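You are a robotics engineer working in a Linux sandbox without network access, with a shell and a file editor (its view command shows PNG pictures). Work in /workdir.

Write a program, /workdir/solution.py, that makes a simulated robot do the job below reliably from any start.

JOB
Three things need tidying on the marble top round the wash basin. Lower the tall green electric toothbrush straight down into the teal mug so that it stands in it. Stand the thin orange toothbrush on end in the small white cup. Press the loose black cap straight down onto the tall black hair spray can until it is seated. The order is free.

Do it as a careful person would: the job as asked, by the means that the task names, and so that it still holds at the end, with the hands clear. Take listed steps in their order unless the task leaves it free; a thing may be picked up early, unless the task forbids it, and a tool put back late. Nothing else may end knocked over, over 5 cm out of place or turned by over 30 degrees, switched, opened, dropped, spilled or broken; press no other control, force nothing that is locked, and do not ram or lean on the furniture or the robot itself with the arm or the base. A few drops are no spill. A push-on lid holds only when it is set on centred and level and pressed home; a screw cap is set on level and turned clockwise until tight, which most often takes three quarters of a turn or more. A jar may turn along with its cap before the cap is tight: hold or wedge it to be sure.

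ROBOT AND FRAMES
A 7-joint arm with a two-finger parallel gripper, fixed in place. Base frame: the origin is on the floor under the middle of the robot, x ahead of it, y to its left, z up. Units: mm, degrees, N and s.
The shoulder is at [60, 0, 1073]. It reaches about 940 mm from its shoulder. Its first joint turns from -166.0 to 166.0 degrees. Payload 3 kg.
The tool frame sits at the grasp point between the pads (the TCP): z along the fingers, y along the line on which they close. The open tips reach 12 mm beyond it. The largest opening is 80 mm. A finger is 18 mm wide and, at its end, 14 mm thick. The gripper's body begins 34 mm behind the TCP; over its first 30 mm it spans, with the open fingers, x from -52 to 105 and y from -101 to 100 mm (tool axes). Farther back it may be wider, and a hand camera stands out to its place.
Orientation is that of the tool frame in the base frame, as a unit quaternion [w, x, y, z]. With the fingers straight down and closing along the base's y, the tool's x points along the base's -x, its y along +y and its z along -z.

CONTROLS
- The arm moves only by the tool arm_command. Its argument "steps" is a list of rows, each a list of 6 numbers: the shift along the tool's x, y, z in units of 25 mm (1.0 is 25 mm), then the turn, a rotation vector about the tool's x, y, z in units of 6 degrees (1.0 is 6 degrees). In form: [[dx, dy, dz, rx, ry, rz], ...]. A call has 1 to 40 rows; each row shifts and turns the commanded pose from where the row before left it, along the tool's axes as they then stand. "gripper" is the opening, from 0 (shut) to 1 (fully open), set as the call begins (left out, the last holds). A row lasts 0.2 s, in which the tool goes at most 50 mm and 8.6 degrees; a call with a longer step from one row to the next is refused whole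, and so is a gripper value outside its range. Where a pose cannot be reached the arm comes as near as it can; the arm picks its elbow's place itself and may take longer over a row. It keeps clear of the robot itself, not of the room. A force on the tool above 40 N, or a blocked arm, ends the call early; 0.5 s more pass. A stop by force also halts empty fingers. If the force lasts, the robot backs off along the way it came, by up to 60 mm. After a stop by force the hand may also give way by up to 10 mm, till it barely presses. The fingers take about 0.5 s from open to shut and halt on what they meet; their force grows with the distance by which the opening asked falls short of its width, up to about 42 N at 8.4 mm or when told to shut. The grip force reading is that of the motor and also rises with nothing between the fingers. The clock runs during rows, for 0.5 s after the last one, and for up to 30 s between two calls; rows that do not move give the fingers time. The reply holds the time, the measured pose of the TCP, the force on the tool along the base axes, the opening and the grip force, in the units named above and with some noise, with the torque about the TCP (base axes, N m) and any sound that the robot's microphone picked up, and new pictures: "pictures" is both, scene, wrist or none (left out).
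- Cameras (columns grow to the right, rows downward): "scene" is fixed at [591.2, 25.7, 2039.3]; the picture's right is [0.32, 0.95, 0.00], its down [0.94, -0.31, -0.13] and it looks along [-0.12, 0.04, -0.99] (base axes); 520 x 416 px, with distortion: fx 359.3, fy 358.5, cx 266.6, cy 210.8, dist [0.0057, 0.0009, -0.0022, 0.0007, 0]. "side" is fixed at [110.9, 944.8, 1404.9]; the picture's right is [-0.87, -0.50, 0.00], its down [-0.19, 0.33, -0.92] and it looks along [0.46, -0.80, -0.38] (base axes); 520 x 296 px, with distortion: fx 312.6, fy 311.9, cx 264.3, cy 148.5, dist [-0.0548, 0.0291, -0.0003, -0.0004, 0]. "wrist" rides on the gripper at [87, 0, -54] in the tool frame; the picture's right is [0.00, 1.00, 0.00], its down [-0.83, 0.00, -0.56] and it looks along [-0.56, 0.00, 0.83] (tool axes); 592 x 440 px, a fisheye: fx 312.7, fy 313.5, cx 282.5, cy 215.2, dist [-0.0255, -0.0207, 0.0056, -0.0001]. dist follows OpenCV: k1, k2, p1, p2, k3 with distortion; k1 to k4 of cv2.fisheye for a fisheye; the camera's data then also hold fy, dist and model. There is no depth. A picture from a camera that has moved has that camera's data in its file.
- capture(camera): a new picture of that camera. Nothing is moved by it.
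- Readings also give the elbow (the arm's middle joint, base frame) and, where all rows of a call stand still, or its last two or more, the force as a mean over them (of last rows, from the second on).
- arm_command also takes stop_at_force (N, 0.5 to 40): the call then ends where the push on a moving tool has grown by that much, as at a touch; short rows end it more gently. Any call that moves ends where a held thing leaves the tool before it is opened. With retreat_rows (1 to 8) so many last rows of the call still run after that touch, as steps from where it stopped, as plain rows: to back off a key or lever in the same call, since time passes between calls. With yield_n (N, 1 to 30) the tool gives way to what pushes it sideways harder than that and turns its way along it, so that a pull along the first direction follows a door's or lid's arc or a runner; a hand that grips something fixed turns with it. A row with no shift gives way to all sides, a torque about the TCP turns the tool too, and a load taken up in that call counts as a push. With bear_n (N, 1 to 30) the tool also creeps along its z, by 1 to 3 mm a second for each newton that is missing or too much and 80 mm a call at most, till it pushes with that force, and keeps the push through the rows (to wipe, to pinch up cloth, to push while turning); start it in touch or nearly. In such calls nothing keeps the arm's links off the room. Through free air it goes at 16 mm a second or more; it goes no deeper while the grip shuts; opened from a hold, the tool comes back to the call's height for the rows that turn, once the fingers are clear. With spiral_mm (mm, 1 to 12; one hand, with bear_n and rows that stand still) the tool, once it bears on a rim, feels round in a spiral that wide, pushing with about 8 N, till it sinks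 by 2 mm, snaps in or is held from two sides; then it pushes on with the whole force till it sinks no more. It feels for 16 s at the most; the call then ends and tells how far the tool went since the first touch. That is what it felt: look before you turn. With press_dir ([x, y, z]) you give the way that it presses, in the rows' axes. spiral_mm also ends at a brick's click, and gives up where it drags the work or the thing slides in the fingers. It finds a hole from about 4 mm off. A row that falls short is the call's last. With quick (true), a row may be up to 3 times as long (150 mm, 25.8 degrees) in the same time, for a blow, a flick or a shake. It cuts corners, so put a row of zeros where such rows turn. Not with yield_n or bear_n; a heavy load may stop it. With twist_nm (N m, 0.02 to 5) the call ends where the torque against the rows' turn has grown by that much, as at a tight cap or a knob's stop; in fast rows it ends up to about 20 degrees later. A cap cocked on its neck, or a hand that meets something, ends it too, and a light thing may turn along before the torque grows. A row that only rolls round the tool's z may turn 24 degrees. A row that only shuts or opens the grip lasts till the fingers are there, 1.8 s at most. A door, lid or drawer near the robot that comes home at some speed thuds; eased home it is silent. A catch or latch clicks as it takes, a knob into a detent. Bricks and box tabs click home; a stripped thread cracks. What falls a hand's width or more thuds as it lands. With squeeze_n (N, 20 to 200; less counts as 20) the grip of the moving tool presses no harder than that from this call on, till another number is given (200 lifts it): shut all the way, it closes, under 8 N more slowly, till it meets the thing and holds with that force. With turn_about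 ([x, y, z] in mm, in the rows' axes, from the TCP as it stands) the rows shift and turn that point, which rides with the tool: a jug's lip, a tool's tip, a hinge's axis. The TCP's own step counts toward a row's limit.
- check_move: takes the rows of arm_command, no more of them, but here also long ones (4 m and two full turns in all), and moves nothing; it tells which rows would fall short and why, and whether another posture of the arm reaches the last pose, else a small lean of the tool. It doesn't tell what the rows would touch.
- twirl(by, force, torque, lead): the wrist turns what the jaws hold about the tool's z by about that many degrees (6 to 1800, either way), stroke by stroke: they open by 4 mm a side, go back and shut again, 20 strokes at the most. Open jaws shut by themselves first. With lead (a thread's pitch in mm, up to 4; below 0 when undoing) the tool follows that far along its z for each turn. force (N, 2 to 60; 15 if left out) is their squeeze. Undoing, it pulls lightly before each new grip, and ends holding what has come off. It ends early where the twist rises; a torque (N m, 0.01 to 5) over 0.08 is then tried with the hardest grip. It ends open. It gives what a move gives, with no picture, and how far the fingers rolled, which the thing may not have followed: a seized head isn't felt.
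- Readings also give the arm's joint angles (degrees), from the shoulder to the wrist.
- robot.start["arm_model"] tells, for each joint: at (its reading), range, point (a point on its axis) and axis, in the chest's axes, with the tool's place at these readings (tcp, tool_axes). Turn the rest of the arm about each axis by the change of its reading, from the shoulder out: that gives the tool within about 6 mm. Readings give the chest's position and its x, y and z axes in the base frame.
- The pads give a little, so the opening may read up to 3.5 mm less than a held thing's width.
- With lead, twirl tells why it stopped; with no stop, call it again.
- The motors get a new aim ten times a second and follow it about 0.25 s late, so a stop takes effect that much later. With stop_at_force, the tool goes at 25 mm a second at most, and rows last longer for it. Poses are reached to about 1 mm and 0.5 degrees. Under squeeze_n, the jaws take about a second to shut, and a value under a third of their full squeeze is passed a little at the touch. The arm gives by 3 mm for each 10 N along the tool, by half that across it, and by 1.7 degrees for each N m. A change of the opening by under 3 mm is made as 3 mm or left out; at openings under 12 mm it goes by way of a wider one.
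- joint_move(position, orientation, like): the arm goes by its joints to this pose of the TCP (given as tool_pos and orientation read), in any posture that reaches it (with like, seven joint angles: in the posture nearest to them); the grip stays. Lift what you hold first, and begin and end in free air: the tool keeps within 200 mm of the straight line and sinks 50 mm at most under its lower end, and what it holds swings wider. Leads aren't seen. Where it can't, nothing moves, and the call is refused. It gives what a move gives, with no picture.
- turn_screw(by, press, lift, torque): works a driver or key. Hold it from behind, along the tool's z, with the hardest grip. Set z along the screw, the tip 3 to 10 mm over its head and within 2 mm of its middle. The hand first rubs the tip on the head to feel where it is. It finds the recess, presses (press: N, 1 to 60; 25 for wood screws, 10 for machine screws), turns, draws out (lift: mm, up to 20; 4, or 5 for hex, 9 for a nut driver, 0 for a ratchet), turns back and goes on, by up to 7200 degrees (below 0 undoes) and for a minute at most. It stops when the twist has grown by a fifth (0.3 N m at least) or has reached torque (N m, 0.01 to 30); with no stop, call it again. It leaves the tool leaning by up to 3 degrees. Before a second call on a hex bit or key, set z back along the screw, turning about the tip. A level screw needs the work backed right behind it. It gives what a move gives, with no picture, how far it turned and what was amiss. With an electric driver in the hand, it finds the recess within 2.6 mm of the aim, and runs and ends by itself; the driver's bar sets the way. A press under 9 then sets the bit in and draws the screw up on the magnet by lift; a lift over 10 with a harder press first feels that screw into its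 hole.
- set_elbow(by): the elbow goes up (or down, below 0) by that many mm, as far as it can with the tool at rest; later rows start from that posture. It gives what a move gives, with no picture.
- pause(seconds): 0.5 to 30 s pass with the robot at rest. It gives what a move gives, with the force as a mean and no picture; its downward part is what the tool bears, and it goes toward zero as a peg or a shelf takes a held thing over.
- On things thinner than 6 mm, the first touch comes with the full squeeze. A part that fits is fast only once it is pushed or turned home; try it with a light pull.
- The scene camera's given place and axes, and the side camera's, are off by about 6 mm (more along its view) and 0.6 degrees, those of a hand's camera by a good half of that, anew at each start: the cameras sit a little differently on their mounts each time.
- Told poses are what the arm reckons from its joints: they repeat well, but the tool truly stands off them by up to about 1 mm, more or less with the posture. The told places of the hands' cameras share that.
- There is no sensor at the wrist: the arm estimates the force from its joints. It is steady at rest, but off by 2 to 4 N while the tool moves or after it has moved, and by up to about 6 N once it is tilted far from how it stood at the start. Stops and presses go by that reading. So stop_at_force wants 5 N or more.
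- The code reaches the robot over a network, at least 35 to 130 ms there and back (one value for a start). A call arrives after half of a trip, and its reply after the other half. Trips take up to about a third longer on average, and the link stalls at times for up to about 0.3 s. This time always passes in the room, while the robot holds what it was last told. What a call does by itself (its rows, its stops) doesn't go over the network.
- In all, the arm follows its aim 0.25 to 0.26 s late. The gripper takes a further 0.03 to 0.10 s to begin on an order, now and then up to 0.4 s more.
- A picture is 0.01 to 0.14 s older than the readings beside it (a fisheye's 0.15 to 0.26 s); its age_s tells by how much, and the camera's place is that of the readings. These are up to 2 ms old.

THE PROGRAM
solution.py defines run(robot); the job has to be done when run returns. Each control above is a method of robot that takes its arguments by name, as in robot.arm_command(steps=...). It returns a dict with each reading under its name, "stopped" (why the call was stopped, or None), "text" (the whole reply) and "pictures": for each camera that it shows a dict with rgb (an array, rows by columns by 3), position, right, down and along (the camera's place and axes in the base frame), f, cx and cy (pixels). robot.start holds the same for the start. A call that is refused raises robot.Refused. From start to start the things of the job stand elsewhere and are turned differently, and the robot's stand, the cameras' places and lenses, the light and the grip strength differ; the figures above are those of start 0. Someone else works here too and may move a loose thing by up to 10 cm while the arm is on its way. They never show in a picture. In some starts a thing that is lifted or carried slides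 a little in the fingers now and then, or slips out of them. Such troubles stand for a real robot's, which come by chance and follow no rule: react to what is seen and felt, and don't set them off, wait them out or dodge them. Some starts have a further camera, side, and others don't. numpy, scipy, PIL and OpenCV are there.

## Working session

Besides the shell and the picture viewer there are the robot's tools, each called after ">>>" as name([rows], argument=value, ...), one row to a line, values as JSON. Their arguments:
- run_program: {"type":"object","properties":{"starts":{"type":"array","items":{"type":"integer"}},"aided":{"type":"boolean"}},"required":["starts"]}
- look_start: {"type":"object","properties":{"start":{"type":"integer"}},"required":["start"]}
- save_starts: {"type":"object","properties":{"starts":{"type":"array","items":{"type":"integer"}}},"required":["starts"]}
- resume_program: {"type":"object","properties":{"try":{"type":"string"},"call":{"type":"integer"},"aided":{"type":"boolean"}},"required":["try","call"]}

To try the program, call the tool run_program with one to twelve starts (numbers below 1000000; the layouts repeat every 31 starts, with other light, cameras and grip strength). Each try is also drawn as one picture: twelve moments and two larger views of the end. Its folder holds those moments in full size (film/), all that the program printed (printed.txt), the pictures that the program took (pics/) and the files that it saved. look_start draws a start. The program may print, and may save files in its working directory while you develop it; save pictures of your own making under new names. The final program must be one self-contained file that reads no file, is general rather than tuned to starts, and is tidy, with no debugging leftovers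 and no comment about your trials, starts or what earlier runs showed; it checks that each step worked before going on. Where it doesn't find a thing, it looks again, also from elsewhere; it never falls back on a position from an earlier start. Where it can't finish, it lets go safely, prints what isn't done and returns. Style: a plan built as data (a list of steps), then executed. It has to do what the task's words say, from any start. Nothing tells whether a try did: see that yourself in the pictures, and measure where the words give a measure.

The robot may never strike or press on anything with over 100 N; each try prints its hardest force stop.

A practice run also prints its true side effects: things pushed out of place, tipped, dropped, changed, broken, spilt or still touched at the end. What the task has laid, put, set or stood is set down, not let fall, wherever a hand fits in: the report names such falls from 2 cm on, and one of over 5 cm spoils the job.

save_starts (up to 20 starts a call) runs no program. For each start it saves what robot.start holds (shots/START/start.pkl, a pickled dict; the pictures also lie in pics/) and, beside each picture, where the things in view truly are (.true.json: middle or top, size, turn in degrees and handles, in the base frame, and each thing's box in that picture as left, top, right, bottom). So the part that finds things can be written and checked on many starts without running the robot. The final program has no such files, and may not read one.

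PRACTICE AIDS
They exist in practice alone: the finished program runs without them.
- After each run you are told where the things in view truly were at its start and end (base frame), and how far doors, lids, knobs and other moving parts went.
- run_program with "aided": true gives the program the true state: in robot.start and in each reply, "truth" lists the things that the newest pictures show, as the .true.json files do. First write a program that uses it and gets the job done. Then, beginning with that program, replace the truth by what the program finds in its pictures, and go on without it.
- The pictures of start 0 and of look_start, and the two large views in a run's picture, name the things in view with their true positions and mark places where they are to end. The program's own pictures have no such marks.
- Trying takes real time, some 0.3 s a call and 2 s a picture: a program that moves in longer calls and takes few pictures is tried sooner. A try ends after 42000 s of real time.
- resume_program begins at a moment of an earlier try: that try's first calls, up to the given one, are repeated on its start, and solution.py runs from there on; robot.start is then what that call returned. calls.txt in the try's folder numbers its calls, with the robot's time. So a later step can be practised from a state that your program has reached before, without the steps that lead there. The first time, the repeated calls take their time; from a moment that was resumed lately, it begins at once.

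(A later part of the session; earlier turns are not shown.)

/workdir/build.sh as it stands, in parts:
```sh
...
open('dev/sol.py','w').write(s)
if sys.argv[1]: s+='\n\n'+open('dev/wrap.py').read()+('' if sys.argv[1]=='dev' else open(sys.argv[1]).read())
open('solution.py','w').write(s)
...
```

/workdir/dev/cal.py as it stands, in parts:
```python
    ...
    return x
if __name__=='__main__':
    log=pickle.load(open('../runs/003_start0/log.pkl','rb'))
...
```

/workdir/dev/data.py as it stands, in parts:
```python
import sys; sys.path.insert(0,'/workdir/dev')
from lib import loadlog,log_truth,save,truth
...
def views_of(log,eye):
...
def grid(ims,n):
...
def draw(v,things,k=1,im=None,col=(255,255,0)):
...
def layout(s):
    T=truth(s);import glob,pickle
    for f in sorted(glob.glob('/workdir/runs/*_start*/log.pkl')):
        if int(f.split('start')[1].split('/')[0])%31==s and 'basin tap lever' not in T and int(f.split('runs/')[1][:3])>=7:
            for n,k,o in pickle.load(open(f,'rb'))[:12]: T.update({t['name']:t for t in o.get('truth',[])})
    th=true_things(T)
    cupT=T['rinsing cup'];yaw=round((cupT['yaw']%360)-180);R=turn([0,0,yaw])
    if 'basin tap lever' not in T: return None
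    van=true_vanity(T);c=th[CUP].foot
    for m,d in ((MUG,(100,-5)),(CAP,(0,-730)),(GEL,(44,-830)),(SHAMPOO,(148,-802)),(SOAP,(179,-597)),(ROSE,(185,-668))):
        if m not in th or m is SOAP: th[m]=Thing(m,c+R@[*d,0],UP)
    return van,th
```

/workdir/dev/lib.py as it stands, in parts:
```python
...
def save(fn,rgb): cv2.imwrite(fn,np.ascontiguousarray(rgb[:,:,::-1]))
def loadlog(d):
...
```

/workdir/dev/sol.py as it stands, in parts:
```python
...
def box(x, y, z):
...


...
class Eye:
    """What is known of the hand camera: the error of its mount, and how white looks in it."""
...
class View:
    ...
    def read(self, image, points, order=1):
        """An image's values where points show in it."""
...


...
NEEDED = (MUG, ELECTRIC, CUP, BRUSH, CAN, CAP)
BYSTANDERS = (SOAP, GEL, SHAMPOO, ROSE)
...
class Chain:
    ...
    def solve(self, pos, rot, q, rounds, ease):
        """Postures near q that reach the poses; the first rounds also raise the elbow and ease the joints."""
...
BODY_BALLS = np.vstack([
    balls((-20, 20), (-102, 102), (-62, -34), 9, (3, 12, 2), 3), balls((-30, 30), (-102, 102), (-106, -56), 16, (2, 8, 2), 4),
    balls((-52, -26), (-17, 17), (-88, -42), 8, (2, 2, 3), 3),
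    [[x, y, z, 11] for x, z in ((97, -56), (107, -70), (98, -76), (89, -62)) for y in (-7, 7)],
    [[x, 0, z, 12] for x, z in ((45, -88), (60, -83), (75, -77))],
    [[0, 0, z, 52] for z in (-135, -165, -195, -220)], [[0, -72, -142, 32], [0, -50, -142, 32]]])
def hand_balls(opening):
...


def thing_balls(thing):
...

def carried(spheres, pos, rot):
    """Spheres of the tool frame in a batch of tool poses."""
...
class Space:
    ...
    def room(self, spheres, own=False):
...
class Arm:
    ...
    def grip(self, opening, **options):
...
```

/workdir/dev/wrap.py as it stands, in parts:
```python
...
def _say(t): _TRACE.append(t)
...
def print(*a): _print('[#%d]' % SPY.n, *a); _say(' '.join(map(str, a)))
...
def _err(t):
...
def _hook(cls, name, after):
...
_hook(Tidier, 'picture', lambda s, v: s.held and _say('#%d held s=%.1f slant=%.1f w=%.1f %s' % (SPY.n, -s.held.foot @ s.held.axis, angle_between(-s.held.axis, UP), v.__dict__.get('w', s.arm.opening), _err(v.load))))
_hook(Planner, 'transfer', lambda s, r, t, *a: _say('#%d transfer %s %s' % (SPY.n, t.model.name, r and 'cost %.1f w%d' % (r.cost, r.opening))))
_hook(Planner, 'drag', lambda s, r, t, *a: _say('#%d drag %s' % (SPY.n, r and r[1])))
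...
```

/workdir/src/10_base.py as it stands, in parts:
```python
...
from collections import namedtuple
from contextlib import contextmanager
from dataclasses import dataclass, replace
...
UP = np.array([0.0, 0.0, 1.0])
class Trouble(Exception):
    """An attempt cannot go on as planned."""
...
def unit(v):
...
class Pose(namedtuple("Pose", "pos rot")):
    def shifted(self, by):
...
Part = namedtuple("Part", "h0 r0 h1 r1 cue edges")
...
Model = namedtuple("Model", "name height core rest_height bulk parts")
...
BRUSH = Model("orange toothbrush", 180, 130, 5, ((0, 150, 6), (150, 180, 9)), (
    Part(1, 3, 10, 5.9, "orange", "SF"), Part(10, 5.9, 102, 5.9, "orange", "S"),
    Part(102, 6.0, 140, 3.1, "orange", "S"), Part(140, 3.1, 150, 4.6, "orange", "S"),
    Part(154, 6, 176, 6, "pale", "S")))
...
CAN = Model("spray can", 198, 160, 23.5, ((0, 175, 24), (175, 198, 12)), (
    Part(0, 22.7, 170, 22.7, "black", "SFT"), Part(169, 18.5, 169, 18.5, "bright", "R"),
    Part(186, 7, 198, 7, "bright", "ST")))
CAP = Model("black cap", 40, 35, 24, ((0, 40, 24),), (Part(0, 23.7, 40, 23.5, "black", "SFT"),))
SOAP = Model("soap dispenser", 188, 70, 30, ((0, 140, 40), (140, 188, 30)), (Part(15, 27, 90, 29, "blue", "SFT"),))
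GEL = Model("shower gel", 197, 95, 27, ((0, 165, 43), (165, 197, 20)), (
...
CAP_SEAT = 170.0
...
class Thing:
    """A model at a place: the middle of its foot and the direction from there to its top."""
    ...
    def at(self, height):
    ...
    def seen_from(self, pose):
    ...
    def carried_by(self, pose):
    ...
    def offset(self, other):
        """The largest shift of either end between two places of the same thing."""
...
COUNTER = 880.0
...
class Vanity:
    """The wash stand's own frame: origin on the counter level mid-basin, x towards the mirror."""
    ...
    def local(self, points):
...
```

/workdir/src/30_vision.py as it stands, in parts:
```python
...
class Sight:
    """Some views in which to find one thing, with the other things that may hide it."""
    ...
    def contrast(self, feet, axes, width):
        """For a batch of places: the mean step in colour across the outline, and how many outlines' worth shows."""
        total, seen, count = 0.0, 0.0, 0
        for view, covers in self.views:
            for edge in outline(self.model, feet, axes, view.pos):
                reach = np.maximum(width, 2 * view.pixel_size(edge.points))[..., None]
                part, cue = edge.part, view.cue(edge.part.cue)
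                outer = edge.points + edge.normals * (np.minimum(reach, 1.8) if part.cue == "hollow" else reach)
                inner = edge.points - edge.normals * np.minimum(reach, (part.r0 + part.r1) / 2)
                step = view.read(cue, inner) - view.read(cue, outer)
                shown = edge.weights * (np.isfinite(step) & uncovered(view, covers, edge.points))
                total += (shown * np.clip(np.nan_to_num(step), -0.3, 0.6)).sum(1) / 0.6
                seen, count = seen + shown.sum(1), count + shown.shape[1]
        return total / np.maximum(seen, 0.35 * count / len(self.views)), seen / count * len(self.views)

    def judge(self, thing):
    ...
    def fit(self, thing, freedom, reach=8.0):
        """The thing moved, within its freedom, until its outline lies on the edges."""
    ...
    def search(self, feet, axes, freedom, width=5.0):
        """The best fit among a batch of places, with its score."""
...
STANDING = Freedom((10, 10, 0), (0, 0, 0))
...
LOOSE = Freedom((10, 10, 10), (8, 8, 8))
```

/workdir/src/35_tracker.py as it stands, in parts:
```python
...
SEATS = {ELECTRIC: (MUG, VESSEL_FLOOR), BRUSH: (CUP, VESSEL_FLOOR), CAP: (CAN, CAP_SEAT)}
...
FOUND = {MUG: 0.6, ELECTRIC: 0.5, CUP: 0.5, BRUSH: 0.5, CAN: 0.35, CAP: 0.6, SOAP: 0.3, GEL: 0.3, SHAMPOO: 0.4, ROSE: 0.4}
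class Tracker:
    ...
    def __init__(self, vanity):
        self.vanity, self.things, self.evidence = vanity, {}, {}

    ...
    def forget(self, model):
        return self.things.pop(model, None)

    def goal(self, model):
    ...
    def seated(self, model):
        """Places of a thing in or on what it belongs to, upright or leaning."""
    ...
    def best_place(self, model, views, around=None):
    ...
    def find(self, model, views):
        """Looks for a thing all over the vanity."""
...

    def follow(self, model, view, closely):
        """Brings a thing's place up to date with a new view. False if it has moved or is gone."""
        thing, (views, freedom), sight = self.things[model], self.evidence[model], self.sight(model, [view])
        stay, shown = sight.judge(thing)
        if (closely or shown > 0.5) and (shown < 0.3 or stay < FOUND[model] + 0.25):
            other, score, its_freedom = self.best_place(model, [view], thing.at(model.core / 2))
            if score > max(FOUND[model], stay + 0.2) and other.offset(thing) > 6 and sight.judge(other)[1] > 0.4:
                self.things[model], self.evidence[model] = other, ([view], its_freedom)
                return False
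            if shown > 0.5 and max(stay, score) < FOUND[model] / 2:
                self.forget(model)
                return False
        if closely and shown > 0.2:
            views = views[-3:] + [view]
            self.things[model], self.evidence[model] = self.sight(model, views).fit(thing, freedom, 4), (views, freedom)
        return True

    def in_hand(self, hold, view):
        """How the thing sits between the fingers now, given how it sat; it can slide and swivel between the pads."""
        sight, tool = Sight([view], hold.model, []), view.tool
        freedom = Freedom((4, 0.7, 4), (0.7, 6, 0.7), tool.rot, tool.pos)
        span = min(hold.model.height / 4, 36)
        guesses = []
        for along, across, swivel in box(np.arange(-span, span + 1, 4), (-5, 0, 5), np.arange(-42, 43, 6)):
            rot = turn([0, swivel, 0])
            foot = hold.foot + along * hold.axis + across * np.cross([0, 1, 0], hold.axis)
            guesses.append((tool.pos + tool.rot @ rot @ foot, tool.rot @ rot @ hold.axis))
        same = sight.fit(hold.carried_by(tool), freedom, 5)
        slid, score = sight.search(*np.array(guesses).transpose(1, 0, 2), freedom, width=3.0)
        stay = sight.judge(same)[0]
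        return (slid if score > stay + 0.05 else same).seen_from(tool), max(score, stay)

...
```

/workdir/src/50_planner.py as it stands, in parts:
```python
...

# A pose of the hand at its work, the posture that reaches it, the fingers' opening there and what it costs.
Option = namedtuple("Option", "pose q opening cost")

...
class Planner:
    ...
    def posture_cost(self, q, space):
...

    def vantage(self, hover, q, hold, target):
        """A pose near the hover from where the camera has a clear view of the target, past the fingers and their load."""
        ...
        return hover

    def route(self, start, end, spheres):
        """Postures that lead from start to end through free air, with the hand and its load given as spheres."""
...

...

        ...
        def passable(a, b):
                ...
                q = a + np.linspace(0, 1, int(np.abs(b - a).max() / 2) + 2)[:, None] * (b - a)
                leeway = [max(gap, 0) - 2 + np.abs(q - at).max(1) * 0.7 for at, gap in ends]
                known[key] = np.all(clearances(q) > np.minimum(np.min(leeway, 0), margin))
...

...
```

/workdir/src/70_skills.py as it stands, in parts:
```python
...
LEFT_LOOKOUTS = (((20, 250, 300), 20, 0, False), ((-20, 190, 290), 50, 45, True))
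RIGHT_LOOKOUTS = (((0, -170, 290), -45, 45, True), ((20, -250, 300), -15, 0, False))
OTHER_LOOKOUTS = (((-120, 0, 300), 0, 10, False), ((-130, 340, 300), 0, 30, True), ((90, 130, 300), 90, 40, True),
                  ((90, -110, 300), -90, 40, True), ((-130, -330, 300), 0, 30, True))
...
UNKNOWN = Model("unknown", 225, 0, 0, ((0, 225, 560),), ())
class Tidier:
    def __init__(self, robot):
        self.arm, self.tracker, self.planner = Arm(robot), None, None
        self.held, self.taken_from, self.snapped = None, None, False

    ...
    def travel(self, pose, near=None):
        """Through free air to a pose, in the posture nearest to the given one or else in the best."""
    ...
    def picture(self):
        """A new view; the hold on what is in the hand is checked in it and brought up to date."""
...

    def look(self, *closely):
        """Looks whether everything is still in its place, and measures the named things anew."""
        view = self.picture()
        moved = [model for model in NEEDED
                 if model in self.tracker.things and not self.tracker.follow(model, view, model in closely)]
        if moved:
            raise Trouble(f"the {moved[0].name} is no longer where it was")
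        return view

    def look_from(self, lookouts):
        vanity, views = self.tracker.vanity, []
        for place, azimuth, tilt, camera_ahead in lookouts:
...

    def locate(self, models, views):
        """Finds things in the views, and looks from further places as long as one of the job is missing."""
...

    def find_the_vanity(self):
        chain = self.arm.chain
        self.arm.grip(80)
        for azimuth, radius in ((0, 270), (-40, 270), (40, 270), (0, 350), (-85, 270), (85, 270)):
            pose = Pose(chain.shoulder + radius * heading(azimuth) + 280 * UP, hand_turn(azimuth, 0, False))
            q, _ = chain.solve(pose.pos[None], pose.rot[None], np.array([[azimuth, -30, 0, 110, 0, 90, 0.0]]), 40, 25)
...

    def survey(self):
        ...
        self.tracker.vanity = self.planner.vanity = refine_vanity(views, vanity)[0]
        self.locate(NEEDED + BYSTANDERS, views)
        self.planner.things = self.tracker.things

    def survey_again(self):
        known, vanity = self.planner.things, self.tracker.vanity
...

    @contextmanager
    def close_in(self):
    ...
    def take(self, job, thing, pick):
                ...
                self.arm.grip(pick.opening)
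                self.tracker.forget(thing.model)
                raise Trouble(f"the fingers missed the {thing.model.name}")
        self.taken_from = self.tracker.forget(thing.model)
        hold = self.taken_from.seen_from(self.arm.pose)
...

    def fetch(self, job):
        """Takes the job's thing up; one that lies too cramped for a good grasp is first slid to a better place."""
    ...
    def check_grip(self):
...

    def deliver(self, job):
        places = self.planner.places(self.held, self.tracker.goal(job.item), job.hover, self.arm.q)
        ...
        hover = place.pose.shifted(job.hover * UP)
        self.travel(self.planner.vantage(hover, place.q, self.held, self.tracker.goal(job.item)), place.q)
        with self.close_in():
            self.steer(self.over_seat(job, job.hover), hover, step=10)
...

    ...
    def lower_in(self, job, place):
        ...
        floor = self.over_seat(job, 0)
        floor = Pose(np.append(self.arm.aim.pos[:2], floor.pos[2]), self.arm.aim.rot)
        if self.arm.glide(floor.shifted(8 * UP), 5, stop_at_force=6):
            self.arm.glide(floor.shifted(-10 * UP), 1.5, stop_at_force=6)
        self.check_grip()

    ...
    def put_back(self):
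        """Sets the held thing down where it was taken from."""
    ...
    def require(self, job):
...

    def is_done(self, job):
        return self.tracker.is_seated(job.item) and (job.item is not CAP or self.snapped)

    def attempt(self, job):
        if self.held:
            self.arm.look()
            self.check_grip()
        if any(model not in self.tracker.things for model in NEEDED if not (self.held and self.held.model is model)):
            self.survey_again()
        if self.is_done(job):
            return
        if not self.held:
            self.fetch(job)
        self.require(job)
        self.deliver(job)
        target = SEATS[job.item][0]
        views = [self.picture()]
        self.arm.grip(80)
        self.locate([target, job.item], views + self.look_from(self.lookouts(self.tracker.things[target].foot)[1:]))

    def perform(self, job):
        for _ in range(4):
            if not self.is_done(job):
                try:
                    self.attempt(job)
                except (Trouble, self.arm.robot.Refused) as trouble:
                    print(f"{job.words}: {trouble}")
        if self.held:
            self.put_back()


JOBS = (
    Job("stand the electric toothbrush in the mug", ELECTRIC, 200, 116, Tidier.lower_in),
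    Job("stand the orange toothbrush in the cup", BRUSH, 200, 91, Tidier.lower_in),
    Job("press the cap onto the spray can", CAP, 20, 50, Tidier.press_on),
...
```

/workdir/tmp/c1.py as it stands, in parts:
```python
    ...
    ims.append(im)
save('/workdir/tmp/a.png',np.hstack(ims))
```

```bash
cd /workdir && cat > dev/show.py <<'E'
import sys,pickle; sys.path.insert(0,'/workdir/dev')
from data import *
BYNAME={m.name:m for m in NEEDED+BYSTANDERS}
def load_run(d):
    log=loadlog('/workdir/runs/'+d);S={s[0]:s for s in pickle.load(open(f'/workdir/runs/{d}/state.pkl','rb'))}
    eye=Eye();last=S[max(S)];eye.mount_error,eye.white=last[3],last[4]
    V={v.n:v for v in views_of(log,eye)}
    for n,v in V.items():
        v.things={};v.hold=None
        if n in S:
            v.things={BYNAME[k]:Thing(BYNAME[k],*x) for k,x in S[n][1].items()}
            if S[n][2]: v.hold=Thing(BYNAME[S[n][2][0]],*S[n][2][1:]);v.load=v.hold.carried_by(v.tool)
    return log,V,Vanity(*last[5])
if __name__=='__main__':
    args=[a for a in sys.argv[1:] if a!='-r'];ims=[]
    for run,spec in zip(args[::2],args[1::2]+[None]):
        log,V,van=load_run(run)
        if not spec: print(list(V));sys.exit()
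        ns=[n for a in spec.split(',') for n in V if int(a.split('-')[0])<=n<=int(a.split('-')[-1])];print(run,ns)
        for n in ns[:12]:
            v=V[n];im=draw(v,[] if '-r' in sys.argv else [t for m,t in v.things.items() if m in NEEDED])
            if v.load and '-r' not in sys.argv: draw(v,[v.load],im=im,col=(255,0,255))
            cv2.putText(im,run.split('start')[1]+':'+str(n),(5,25),0,.8,(255,60,60),2);ims.append(im)
    im=grid(ims,min(len(ims),2 if len(ims)==4 else 3 if len(ims)<10 else 4));k=min(1,1500/im.shape[1]);save('/workdir/tmp/a.png',cv2.resize(im,None,fx=k,fy=k,interpolation=cv2.INTER_AREA))
E
python3 dev/show.py 012_start2 65,73-84 012_start0 33,106,112,122-130; grep "search all" runs/012_start2/trace.txt | tail -4| cut -c1-160; grep "search all" runs/012_start0/trace.txt | tail -4| cut -c1-160; grep -v "search all" runs/012_start1/trace.txt | sed -n '/#7[0-9]/,/#13[0-9]/p' | cut -c1-170 | head -40
```

```text
012_start2 [65, 73, 78, 84]
012_start0 [33, 106, 112, 125, 128, 130]
#84  search all score 0.71 cup c=[580.5 526.5 915. ] tilt=0 b=0 ERR=[-0.5 -1.5  0. ] truetilt=None ERR=[-0.5 -1.5  0. ] truetilt=0
#84  search all score 1.00 toothbrush c=[555.8 594.4 885. ] tilt=90 b=-60 ERR=[  5.8  59.4 -77. ] truetilt=121
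#84  search all score 0.71 cup c=[580.5 526.5 915. ] tilt=0 b=0 ERR=[-0.5 -1.5  0. ] truetilt=None ERR=[-0.5 -1.5  0. ] truetilt=0
#84  search all score 1.00 toothbrush c=[555.8 594.4 885. ] tilt=90 b=-60 ERR=[  5.8  59.4 -77. ] truetilt=121
#128  search all score 0.26 can c=[ 730.7 -244.   979. ] tilt=0 b=0 ERR=[ 6.7 -3.   0. ] truetilt=0
#128  search all score 0.63 cap c=[ 737.5 -376.3  900. ] tilt=0 b=0 ERR=[  13.5 -135.3 -170. ] truetilt=0
#130  search all score 0.31 can c=[ 724.1 -241.4  979. ] tilt=0 b=0 ERR=[ 0.1 -0.4  0. ] truetilt=0
#130  search all score 0.43 can c=[ 726.7 -244.9  979. ] tilt=0 b=0 ERR=[ 2.7 -3.9  0. ] truetilt=0
#73 follow True toothbrush c=[469.  421.5 885. ] tilt=90 b=-11 ERR=[ 0.   1.5 -4. ] truetilt=0 [0.87 1.  ]
#75 follow True toothbrush c=[468.7 421.  885. ] tilt=90 b=-11 ERR=[-0.3  1.  -4. ] truetilt=0 [0.83 0.9 ]
#77  search near score 0.82 toothbrush c=[442.4 425.  885. ] tilt=90 b=-11 ERR=[-26.6   5.   -4. ] truetilt=0
#77 follow False toothbrush c=[442.4 425.  885. ] tilt=90 b=-11 ERR=[-26.6   5.   -4. ] truetilt=0 [0.82 0.53]
stand the orange toothbrush in the cup: the orange toothbrush is no longer where it was
#78 transfer orange toothbrush cost 1.1 w32
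#81  search near score 0.93 toothbrush c=[466.4 420.9 885. ] tilt=90 b=-11 ERR=[-2.6  0.9 -4. ] truetilt=0
#81 follow False toothbrush c=[466.4 420.9 885. ] tilt=90 b=-11 ERR=[-2.6  0.9 -4. ] truetilt=0 [0.93 0.98]
stand the orange toothbrush in the cup: the orange toothbrush is no longer where it was
#82 transfer orange toothbrush cost 1.5 w32
#85 follow True toothbrush c=[466.2 420.9 885. ] tilt=90 b=-11 ERR=[-2.8  0.9 -4. ] truetilt=0 [0.97 1.  ]
#87 follow True toothbrush c=[465.8 421.  885. ] tilt=90 b=-11 ERR=[-3.2  1.  -4. ] truetilt=0 [0.9 0.9]
#89  search near score 0.81 toothbrush c=[420.6 429.3 885. ] tilt=90 b=169 ERR=[-48.4   9.3  -4. ] truetilt=0
#89 follow True toothbrush c=[465.6 421.  885. ] tilt=90 b=-11 ERR=[-3.4  1.  -4. ] truetilt=0 [0.64 0.59]
#91 held s=108.1 slant=80.2 w=12.1 toothbrush c=[465.5 420.3 885. ] tilt=90 b=-11 ERR=[-2.5  0.3 -4. ] truetilt=0
#93 held s=108.1 slant=80.2 w=12.1 toothbrush c=[465.3 421.1 955.9] tilt=90 b=-11 ERR=[-2.7  1.1 -4.1] truetilt=0
#98 held s=108.1 slant=80.2 w=12.1 toothbrush c=[ 491.7  467.8 1065.3] tilt=0 b=74 ERR=[ 4.7 -0.2 -2.7] truetilt=90
#98  search near score 0.86 cup c=[582.7 537.  915. ] tilt=0 b=0 ERR=[2.7 1.  0. ] truetilt=None ERR=[2.7 1.  0. ] truetilt=0
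#98 follow True cup c=[581.8 537.5 915. ] tilt=0 b=0 ERR=[1.8 1.5 0. ] truetilt=None ERR=[1.8 1.5 0. ] truetilt=0 [0.78 0.76]
#100 held s=108.1 slant=80.2 w=12.1 toothbrush c=[ 580.9  537.5 1065.1] tilt=0 b=75 ERR=[ 3.9 -0.5 -2.9] truetilt=90
#100  search near score 0.16 cup c=[591.6 584.6 915. ] tilt=0 b=0 ERR=[11.6 48.6  0. ] truetilt=None ERR=[11.6 48.6  0. ] truetilt=0
#100 follow True cup c=[581.8 537.5 915. ] tilt=0 b=0 ERR=[1.8 1.5 0. ] truetilt=None ERR=[1.8 1.5 0. ] truetilt=0 [0. 0.]
#102 held s=108.1 slant=80.2 w=12.1 toothbrush c=[ 580.9  537.5 1065.1] tilt=0 b=74 ERR=[ 3.9 -0.5 -2.9] truetilt=90
#102  search near score 0.15 cup c=[588.1 487.7 915. ] tilt=0 b=0 ERR=[  8.1 -48.3   0. ] truetilt=None ERR=[  8.1 -48.3   0. ] truetilt=0
#102 follow True cup c=[581.8 537.5 915. ] tilt=0 b=0 ERR=[1.8 1.5 0. ] truetilt=None ERR=[1.8 1.5 0. ] truetilt=0 [0. 0.]
#104 held s=108.1 slant=80.2 w=12.1 toothbrush c=[ 580.9  537.5 1048.3] tilt=0 b=75 ERR=[ 3.9  0.5 -2.7] truetilt=90
#104  search near score 0.18 cup c=[561.1 387.1 915. ] tilt=0 b=0 ERR=[ -18.9 -148.9    0. ] truetilt=None ERR=[ -18.9 -148.9    0. ] truetilt=0
#104 follow True cup c=[581.8 537.5 915. ] tilt=0 b=0 ERR=[1.8 1.5 0. ] truetilt=None ERR=[1.8 1.5 0. ] truetilt=0 [0. 0.]
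#106 held s=108.1 slant=80.2 w=12.1 toothbrush c=[ 581.2  537.6 1010.5] tilt=0 b=75 ERR=[ 4.2  0.6 -2.5] truetilt=90
#106  search near score 0.20 cup c=[569.2 570.6 915. ] tilt=0 b=0 ERR=[-10.8  34.6   0. ] truetilt=None ERR=[-10.8  34.6   0. ] truetilt=0
#106 follow True cup c=[581.8 537.5 915. ] tilt=0 b=0 ERR=[1.8 1.5 0. ] truetilt=None ERR=[1.8 1.5 0. ] truetilt=0 [0. 0.]
#108 arm_command stop=stopped in row 11: the force on the tool changed by as much as was asked; the commanded pose now lies on the r heard=None F=[1.0, -0.4, 1.1] at [571
#117 transfer black cap cost 1.6 w78
#124  search near score 0.73 cap c=[ 582.2 -193.5  900. ] tilt=0 b=0 ERR=[2.2 0.5 0. ] truetilt=0
#124 follow True cap c=[ 581.9 -193.4  900. ] tilt=0 b=0 ERR=[1.9 0.6 0. ] truetilt=0 [0.74 1.  ]
#126  search near score 0.73 cap c=[ 578.9 -190.5  900. ] tilt=0 b=0 ERR=[-1.1  3.5  0. ] truetilt=0
#126 follow True cap c=[ 582.  -193.3  900. ] tilt=0 b=0 ERR=[2.  0.7 0. ] truetilt=0 [0.5 1. ]
#128  search near score 0.72 cap c=[ 582.3 -193.5  900. ] tilt=0 b=0 ERR=[2.3 0.5 0. ] truetilt=0
#128 follow True cap c=[ 582.  -193.2  900. ] tilt=0 b=0 ERR=[2.  0.8 0. ] truetilt=0 [0.72 1.  ]
#130 held s=25.2 slant=22.0 w=42.7 cap c=[ 582.7 -192.2  900.1] tilt=0 b=54 ERR=[ 0.7 -1.2  0.1] truetilt=0
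```

View /workdir/tmp/a.png

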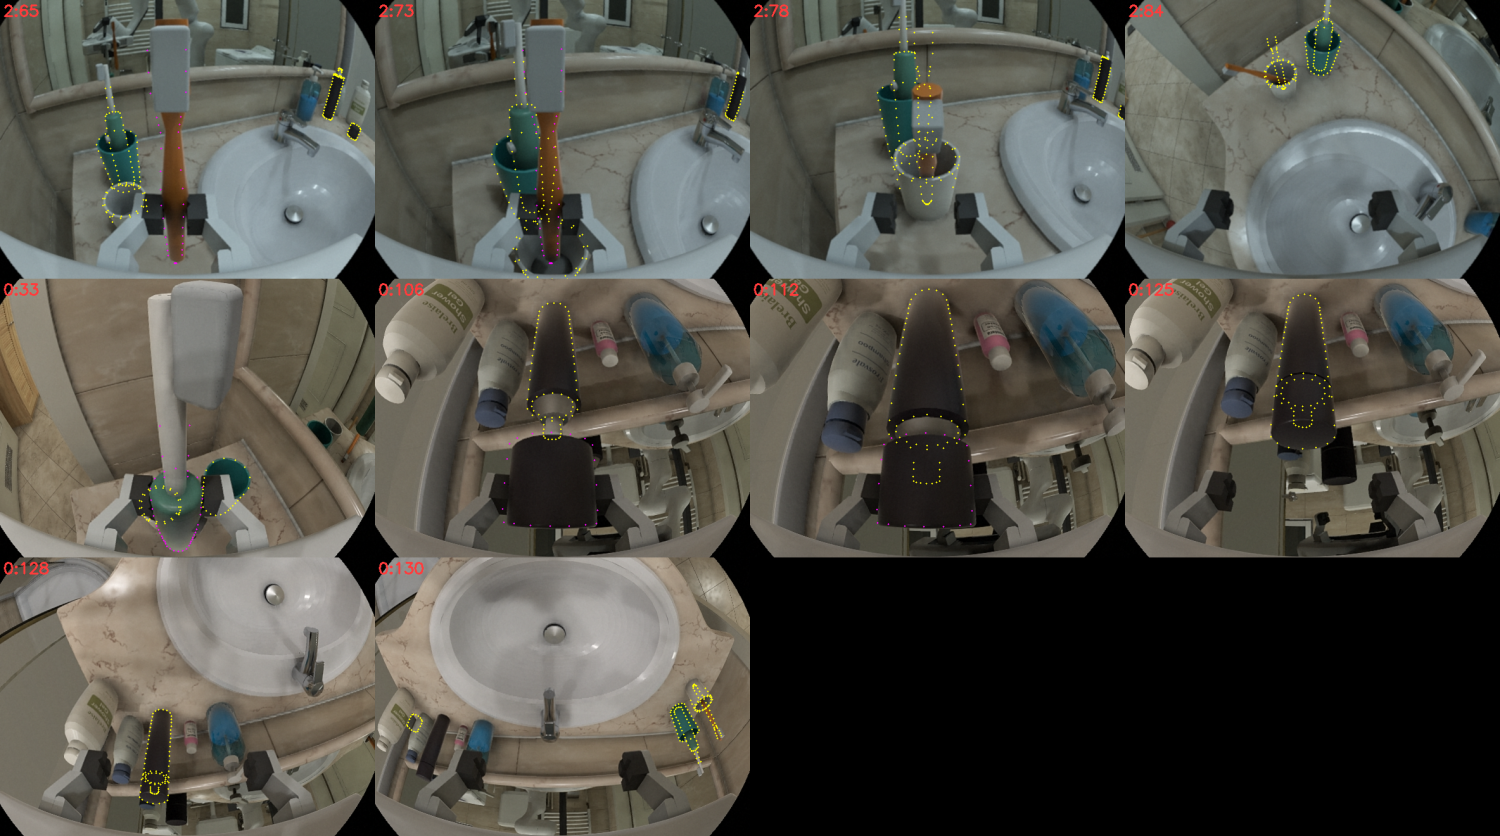

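```bash
cd /workdir
python3 - <<'E'
import re
def sub(f,a,b,n=1):
    s=open(f).read(); assert a in s,(f,a); open(f,'w').write(s.replace(a,b,n))
def between(f,a,b,new):
    s=open(f).read(); i=s.index(a); j=s.index(b,i) if b else len(s); open(f,'w').write(s[:i]+new+s[j:])
sub('src/10_base.py','SOAP = Model(','CAPPED_CAN = Model("capped can", 210, 200, 24, ((0, 210, 24),), (Part(0, 22.7, 170, 22.7, "black", "SF"), Part(170, 23.7, 210, 23.5, "black", "ST")))\nSOAP = Model(')
f='src/30_vision.py'
sub(f,'return total / np.maximum(seen, 0.35 * count / len(self.views)), seen / count * len(self.views)',
 'whole = count / len(self.views)\n        return total / np.maximum(seen, whole * (0.35 if len(self.views) == 1 else 1.0)), seen / whole')
f='src/35_tracker.py'
between(f,'    def follow','    def in_hand','''    def follow(self, model, view, closely):
        """Brings a thing's place up to date with a new view. False if it is no longer there."""
        thing, (views, freedom), sight = self.things[model], self.evidence[model], self.sight(model, [view])
        stay, shown = sight.judge(thing)
        if shown > (0.35 if closely else 0.7):
            if max(stay, sight.judge(sight.fit(thing, freedom, 4))[0]) < FOUND[model] * (0.4 if closely else 0.2):
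                return False
            if closely:
                views = views[-3:] + [view]
                self.things[model], self.evidence[model] = self.sight(model, views).fit(thing, freedom, 4), (views, freedom)
        elif closely:
            other, score, _ = self.best_place(model, [view], thing.at(model.core / 2))
            return score < FOUND[model] + 0.15 or other.offset(thing) < 12 or sight.judge(other)[1] < 0.5
        return True

    def find_seated(self, model, views):
        """Looks whether a thing is in or on what it belongs to."""
        target = SEATS[model][0]
        if model is CAP:
            sight = Sight(views, CAPPED_CAN, [t for t in self.things.values() if t.model not in (CAP, CAN)])
            capped = sight.fit(replace(self.things[CAN], model=CAPPED_CAN), STANDING, 4)
            thing, score = Thing(CAP, capped.at(CAP_SEAT), UP), sight.judge(capped)[0] + 0.2
        else:
            thing, score = self.sight(model, views).search(*self.seated(model), LOOSE)
        self.things[model], self.evidence[model] = thing, (views, LOOSE)
        self.score = score
        return score > FOUND[model] * 0.8

''')
f='src/50_planner.py'
between(f,'    def vantage','    def route','''    def vantages(self, hover, q, hold):
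        """Poses that have a straight free way to the hover, the nearest first."""
        space, spheres = self.space(), np.vstack([hand_balls(30), thing_balls(hold)])
        back, side = -unit(hover.rot[:, 2] * [1, 1, 0]), hover.rot[:, 1]
        shifts = box((25, 50, 75, 100, 130, 160), (0, 45, -45, 75, -75, 105, -105), (5, 45)) @ [back, side, UP]
        for shift in sorted(shifts, key=np.linalg.norm):
            pos = hover.pos + np.linspace(0.15, 1, 6)[:, None] * shift
            if space.room(carried(spheres, pos, np.tile(hover.rot, (6, 1, 1)))).min() > 5:
                moved, good = self.chain.solve(pos, hover.rot[None], np.tile(q, (6, 1)), 12, 0)
                if good.all() and np.isfinite(self.posture_cost(moved, space)).all():
                    yield hover.shifted(shift)

''')
between(f,'ASIDE = ','\n# A pose of the hand at its work','')
sub(f,'leeway = [max(gap, 0) - 2','leeway = [gap - 2')
f='src/70_skills.py'
between(f,'    def look(self','    def look_from','''    def look(self, *closely):
        """Looks whether everything is still in its place, and measures the named things anew."""
        view = self.picture()
        for model in NEEDED:
            if model in self.tracker.things and model not in self.placed:
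                if not self.tracker.follow(model, view, model in closely):
                    self.tracker.forget(model)
                    raise Trouble(f"the {model.name} is no longer where it was")
        return view

''')
between(f,'    def locate(self','    def find_the_vanity','''    def look_for(self, models, views=()):
        """Looks from one place after another, first near where the things were, until two views or more show them."""
        side = self.tracker.vanity.local(self.tracker.last_seen.get(models[0], self.tracker.vanity.origin))[1]
        lookouts = LEFT_LOOKOUTS + RIGHT_LOOKOUTS if side > 0 else RIGHT_LOOKOUTS + LEFT_LOOKOUTS
        for lookout in OTHER_LOOKOUTS if views else lookouts[:2] + OTHER_LOOKOUTS + lookouts[2:]:
            if any(model not in self.tracker.things for model in models):
                views = [*views, *self.look_from([lookout])]
                for model in models if len(views) > 1 else ():
                    _ = model in self.tracker.things or self.tracker.find(model, views) or self.tracker.find(model, views[-2:])

''')
sub(f,'''        self.locate(NEEDED + BYSTANDERS, views)
''','''        for model in 2 * (NEEDED + BYSTANDERS):
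            self.tracker.find(model, views)
        self.look_for(NEEDED, views)
''')
between(f,'    def survey_again','    @contextmanager','''    def look_again(self, models):
        """Rises clear of whatever may have come to stand below, and looks for things that are not where they were."""
        self.rise()
        known = self.planner.things
        if not self.held:
            self.arm.grip(80)
            self.planner.things = {**known, UNKNOWN: Thing(UNKNOWN, self.tracker.vanity.origin, UP)}
        try:
            self.look_for(models)
        finally:
            self.planner.things = known

    def rise(self):
        lowest = carried(BODY_BALLS, self.arm.pose.pos[None], self.arm.pose.rot[None])[0] @ [0, 0, 1, -1]
        height = COUNTER + UNKNOWN.height + 15 - min(lowest.min(), self.arm.pose.pos[2] - 25)
        if height > 0:
            with suppress(Trouble):
                self.travel(self.arm.pose.shifted(height * UP), self.arm.q)

''')
sub('src/10_base.py','import contextmanager','import contextmanager, suppress')
sub(f,'''        self.arm.grip(80)
        self.locate([thing.model], [self.picture()] + self.look_from(self.lookouts(thing.foot + shift)[:1]))
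''','''        self.tracker.forget(thing.model)
        self.look_again([thing.model])
''')
sub(f,'''        self.travel(self.planner.vantage(hover, place.q, self.held, self.tracker.goal(job.item)), place.q)
''','''        self.travel(self.vantage(job, hover, place.q), place.q)
''')
sub(f,'''    def deliver(self, job):''','''    def vantage(self, job, hover, q):
        """The nearest pose to the hover from which the fingers and their load leave the target in plain view."""
        target, view = self.tracker.things[SEATS[job.item][0]], self.picture()
        sight, best = Sight([view], target.model, []), (hover, 0.0)
        for pose in self.planner.vantages(hover, q, self.held):
            shown = sight.judge(target.seen_from(pose).carried_by(view.tool))[1]
            if shown > best[1] + 0.05:
                best = pose, shown
            if shown > 0.75:
                break
        return best[0]

    def deliver(self, job):''')
sub(f,'''        floor = Pose(np.append(self.arm.aim.pos[:2], floor.pos[2]), self.arm.aim.rot)
''','''        floor = Pose(np.append(self.arm.aim.pos[:2], floor.pos[2]), self.arm.aim.rot)
        if job.item is BRUSH:
            floor = floor.shifted(-7 * unit(floor.rot[:, 2] * [1, 1, 0]))
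''')
between(f,'    def is_done','JOBS = (','''    def is_done(self, job):
        return job.item in self.placed

    def attempt(self, job):
        if self.held:
            self.arm.look()
            self.check_grip()
        missing = [model for model in NEEDED if model not in self.tracker.things and not (self.held and self.held.model is model)]
        if missing:
            self.look_again(missing)
        if not self.held:
            self.fetch(job)
        self.require(job)
        self.deliver(job)
        target = SEATS[job.item][0]
        self.picture()
        self.arm.grip(80)
        views = self.look_from(self.lookouts(self.tracker.things[target].foot))
        ok = self.tracker.find_seated(job.item, views)
        print("seated", ok, round(self.tracker.score, 2), self.snapped)
        self.placed |= {job.item, target}

    def perform(self, job):
        for _ in range(4):
            if not self.is_done(job):
                try:
                    self.attempt(job)
                except (Trouble, self.arm.robot.Refused) as trouble:
                    print(f"{job.words}: {trouble}")
        if self.held:
            self.put_back()


''')
sub(f,'self.held, self.taken_from, self.snapped = None, None, False','self.held, self.taken_from, self.snapped, self.placed = None, None, False, set()')
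f='src/35_tracker.py'
sub(f,'self.vanity, self.things, self.evidence = vanity, {}, {}','self.vanity, self.things, self.evidence, self.last_seen = vanity, {}, {}, {}')
sub(f,'''        return self.things.pop(model, None)
''','''        if model in self.things:
            self.last_seen[model] = self.things[model].foot
        return self.things.pop(model, None)
''')
f='dev/wrap.py'
s=open(f).read()
s=s.replace("_hook(Planner, 'transfer'","_hook(Tracker, 'find_seated', lambda s, r, m, v: _say('#%d seated %s %.2f %s' % (SPY.n, r, s.score, _err(s.things[m]))))\n_hook(Planner, 'transfer'")
open(f,'w').write(s)
E
./build.sh dev && python3 -c "import sys; sys.path.insert(0,'dev'); import sol"
```

```text
(no output)
```

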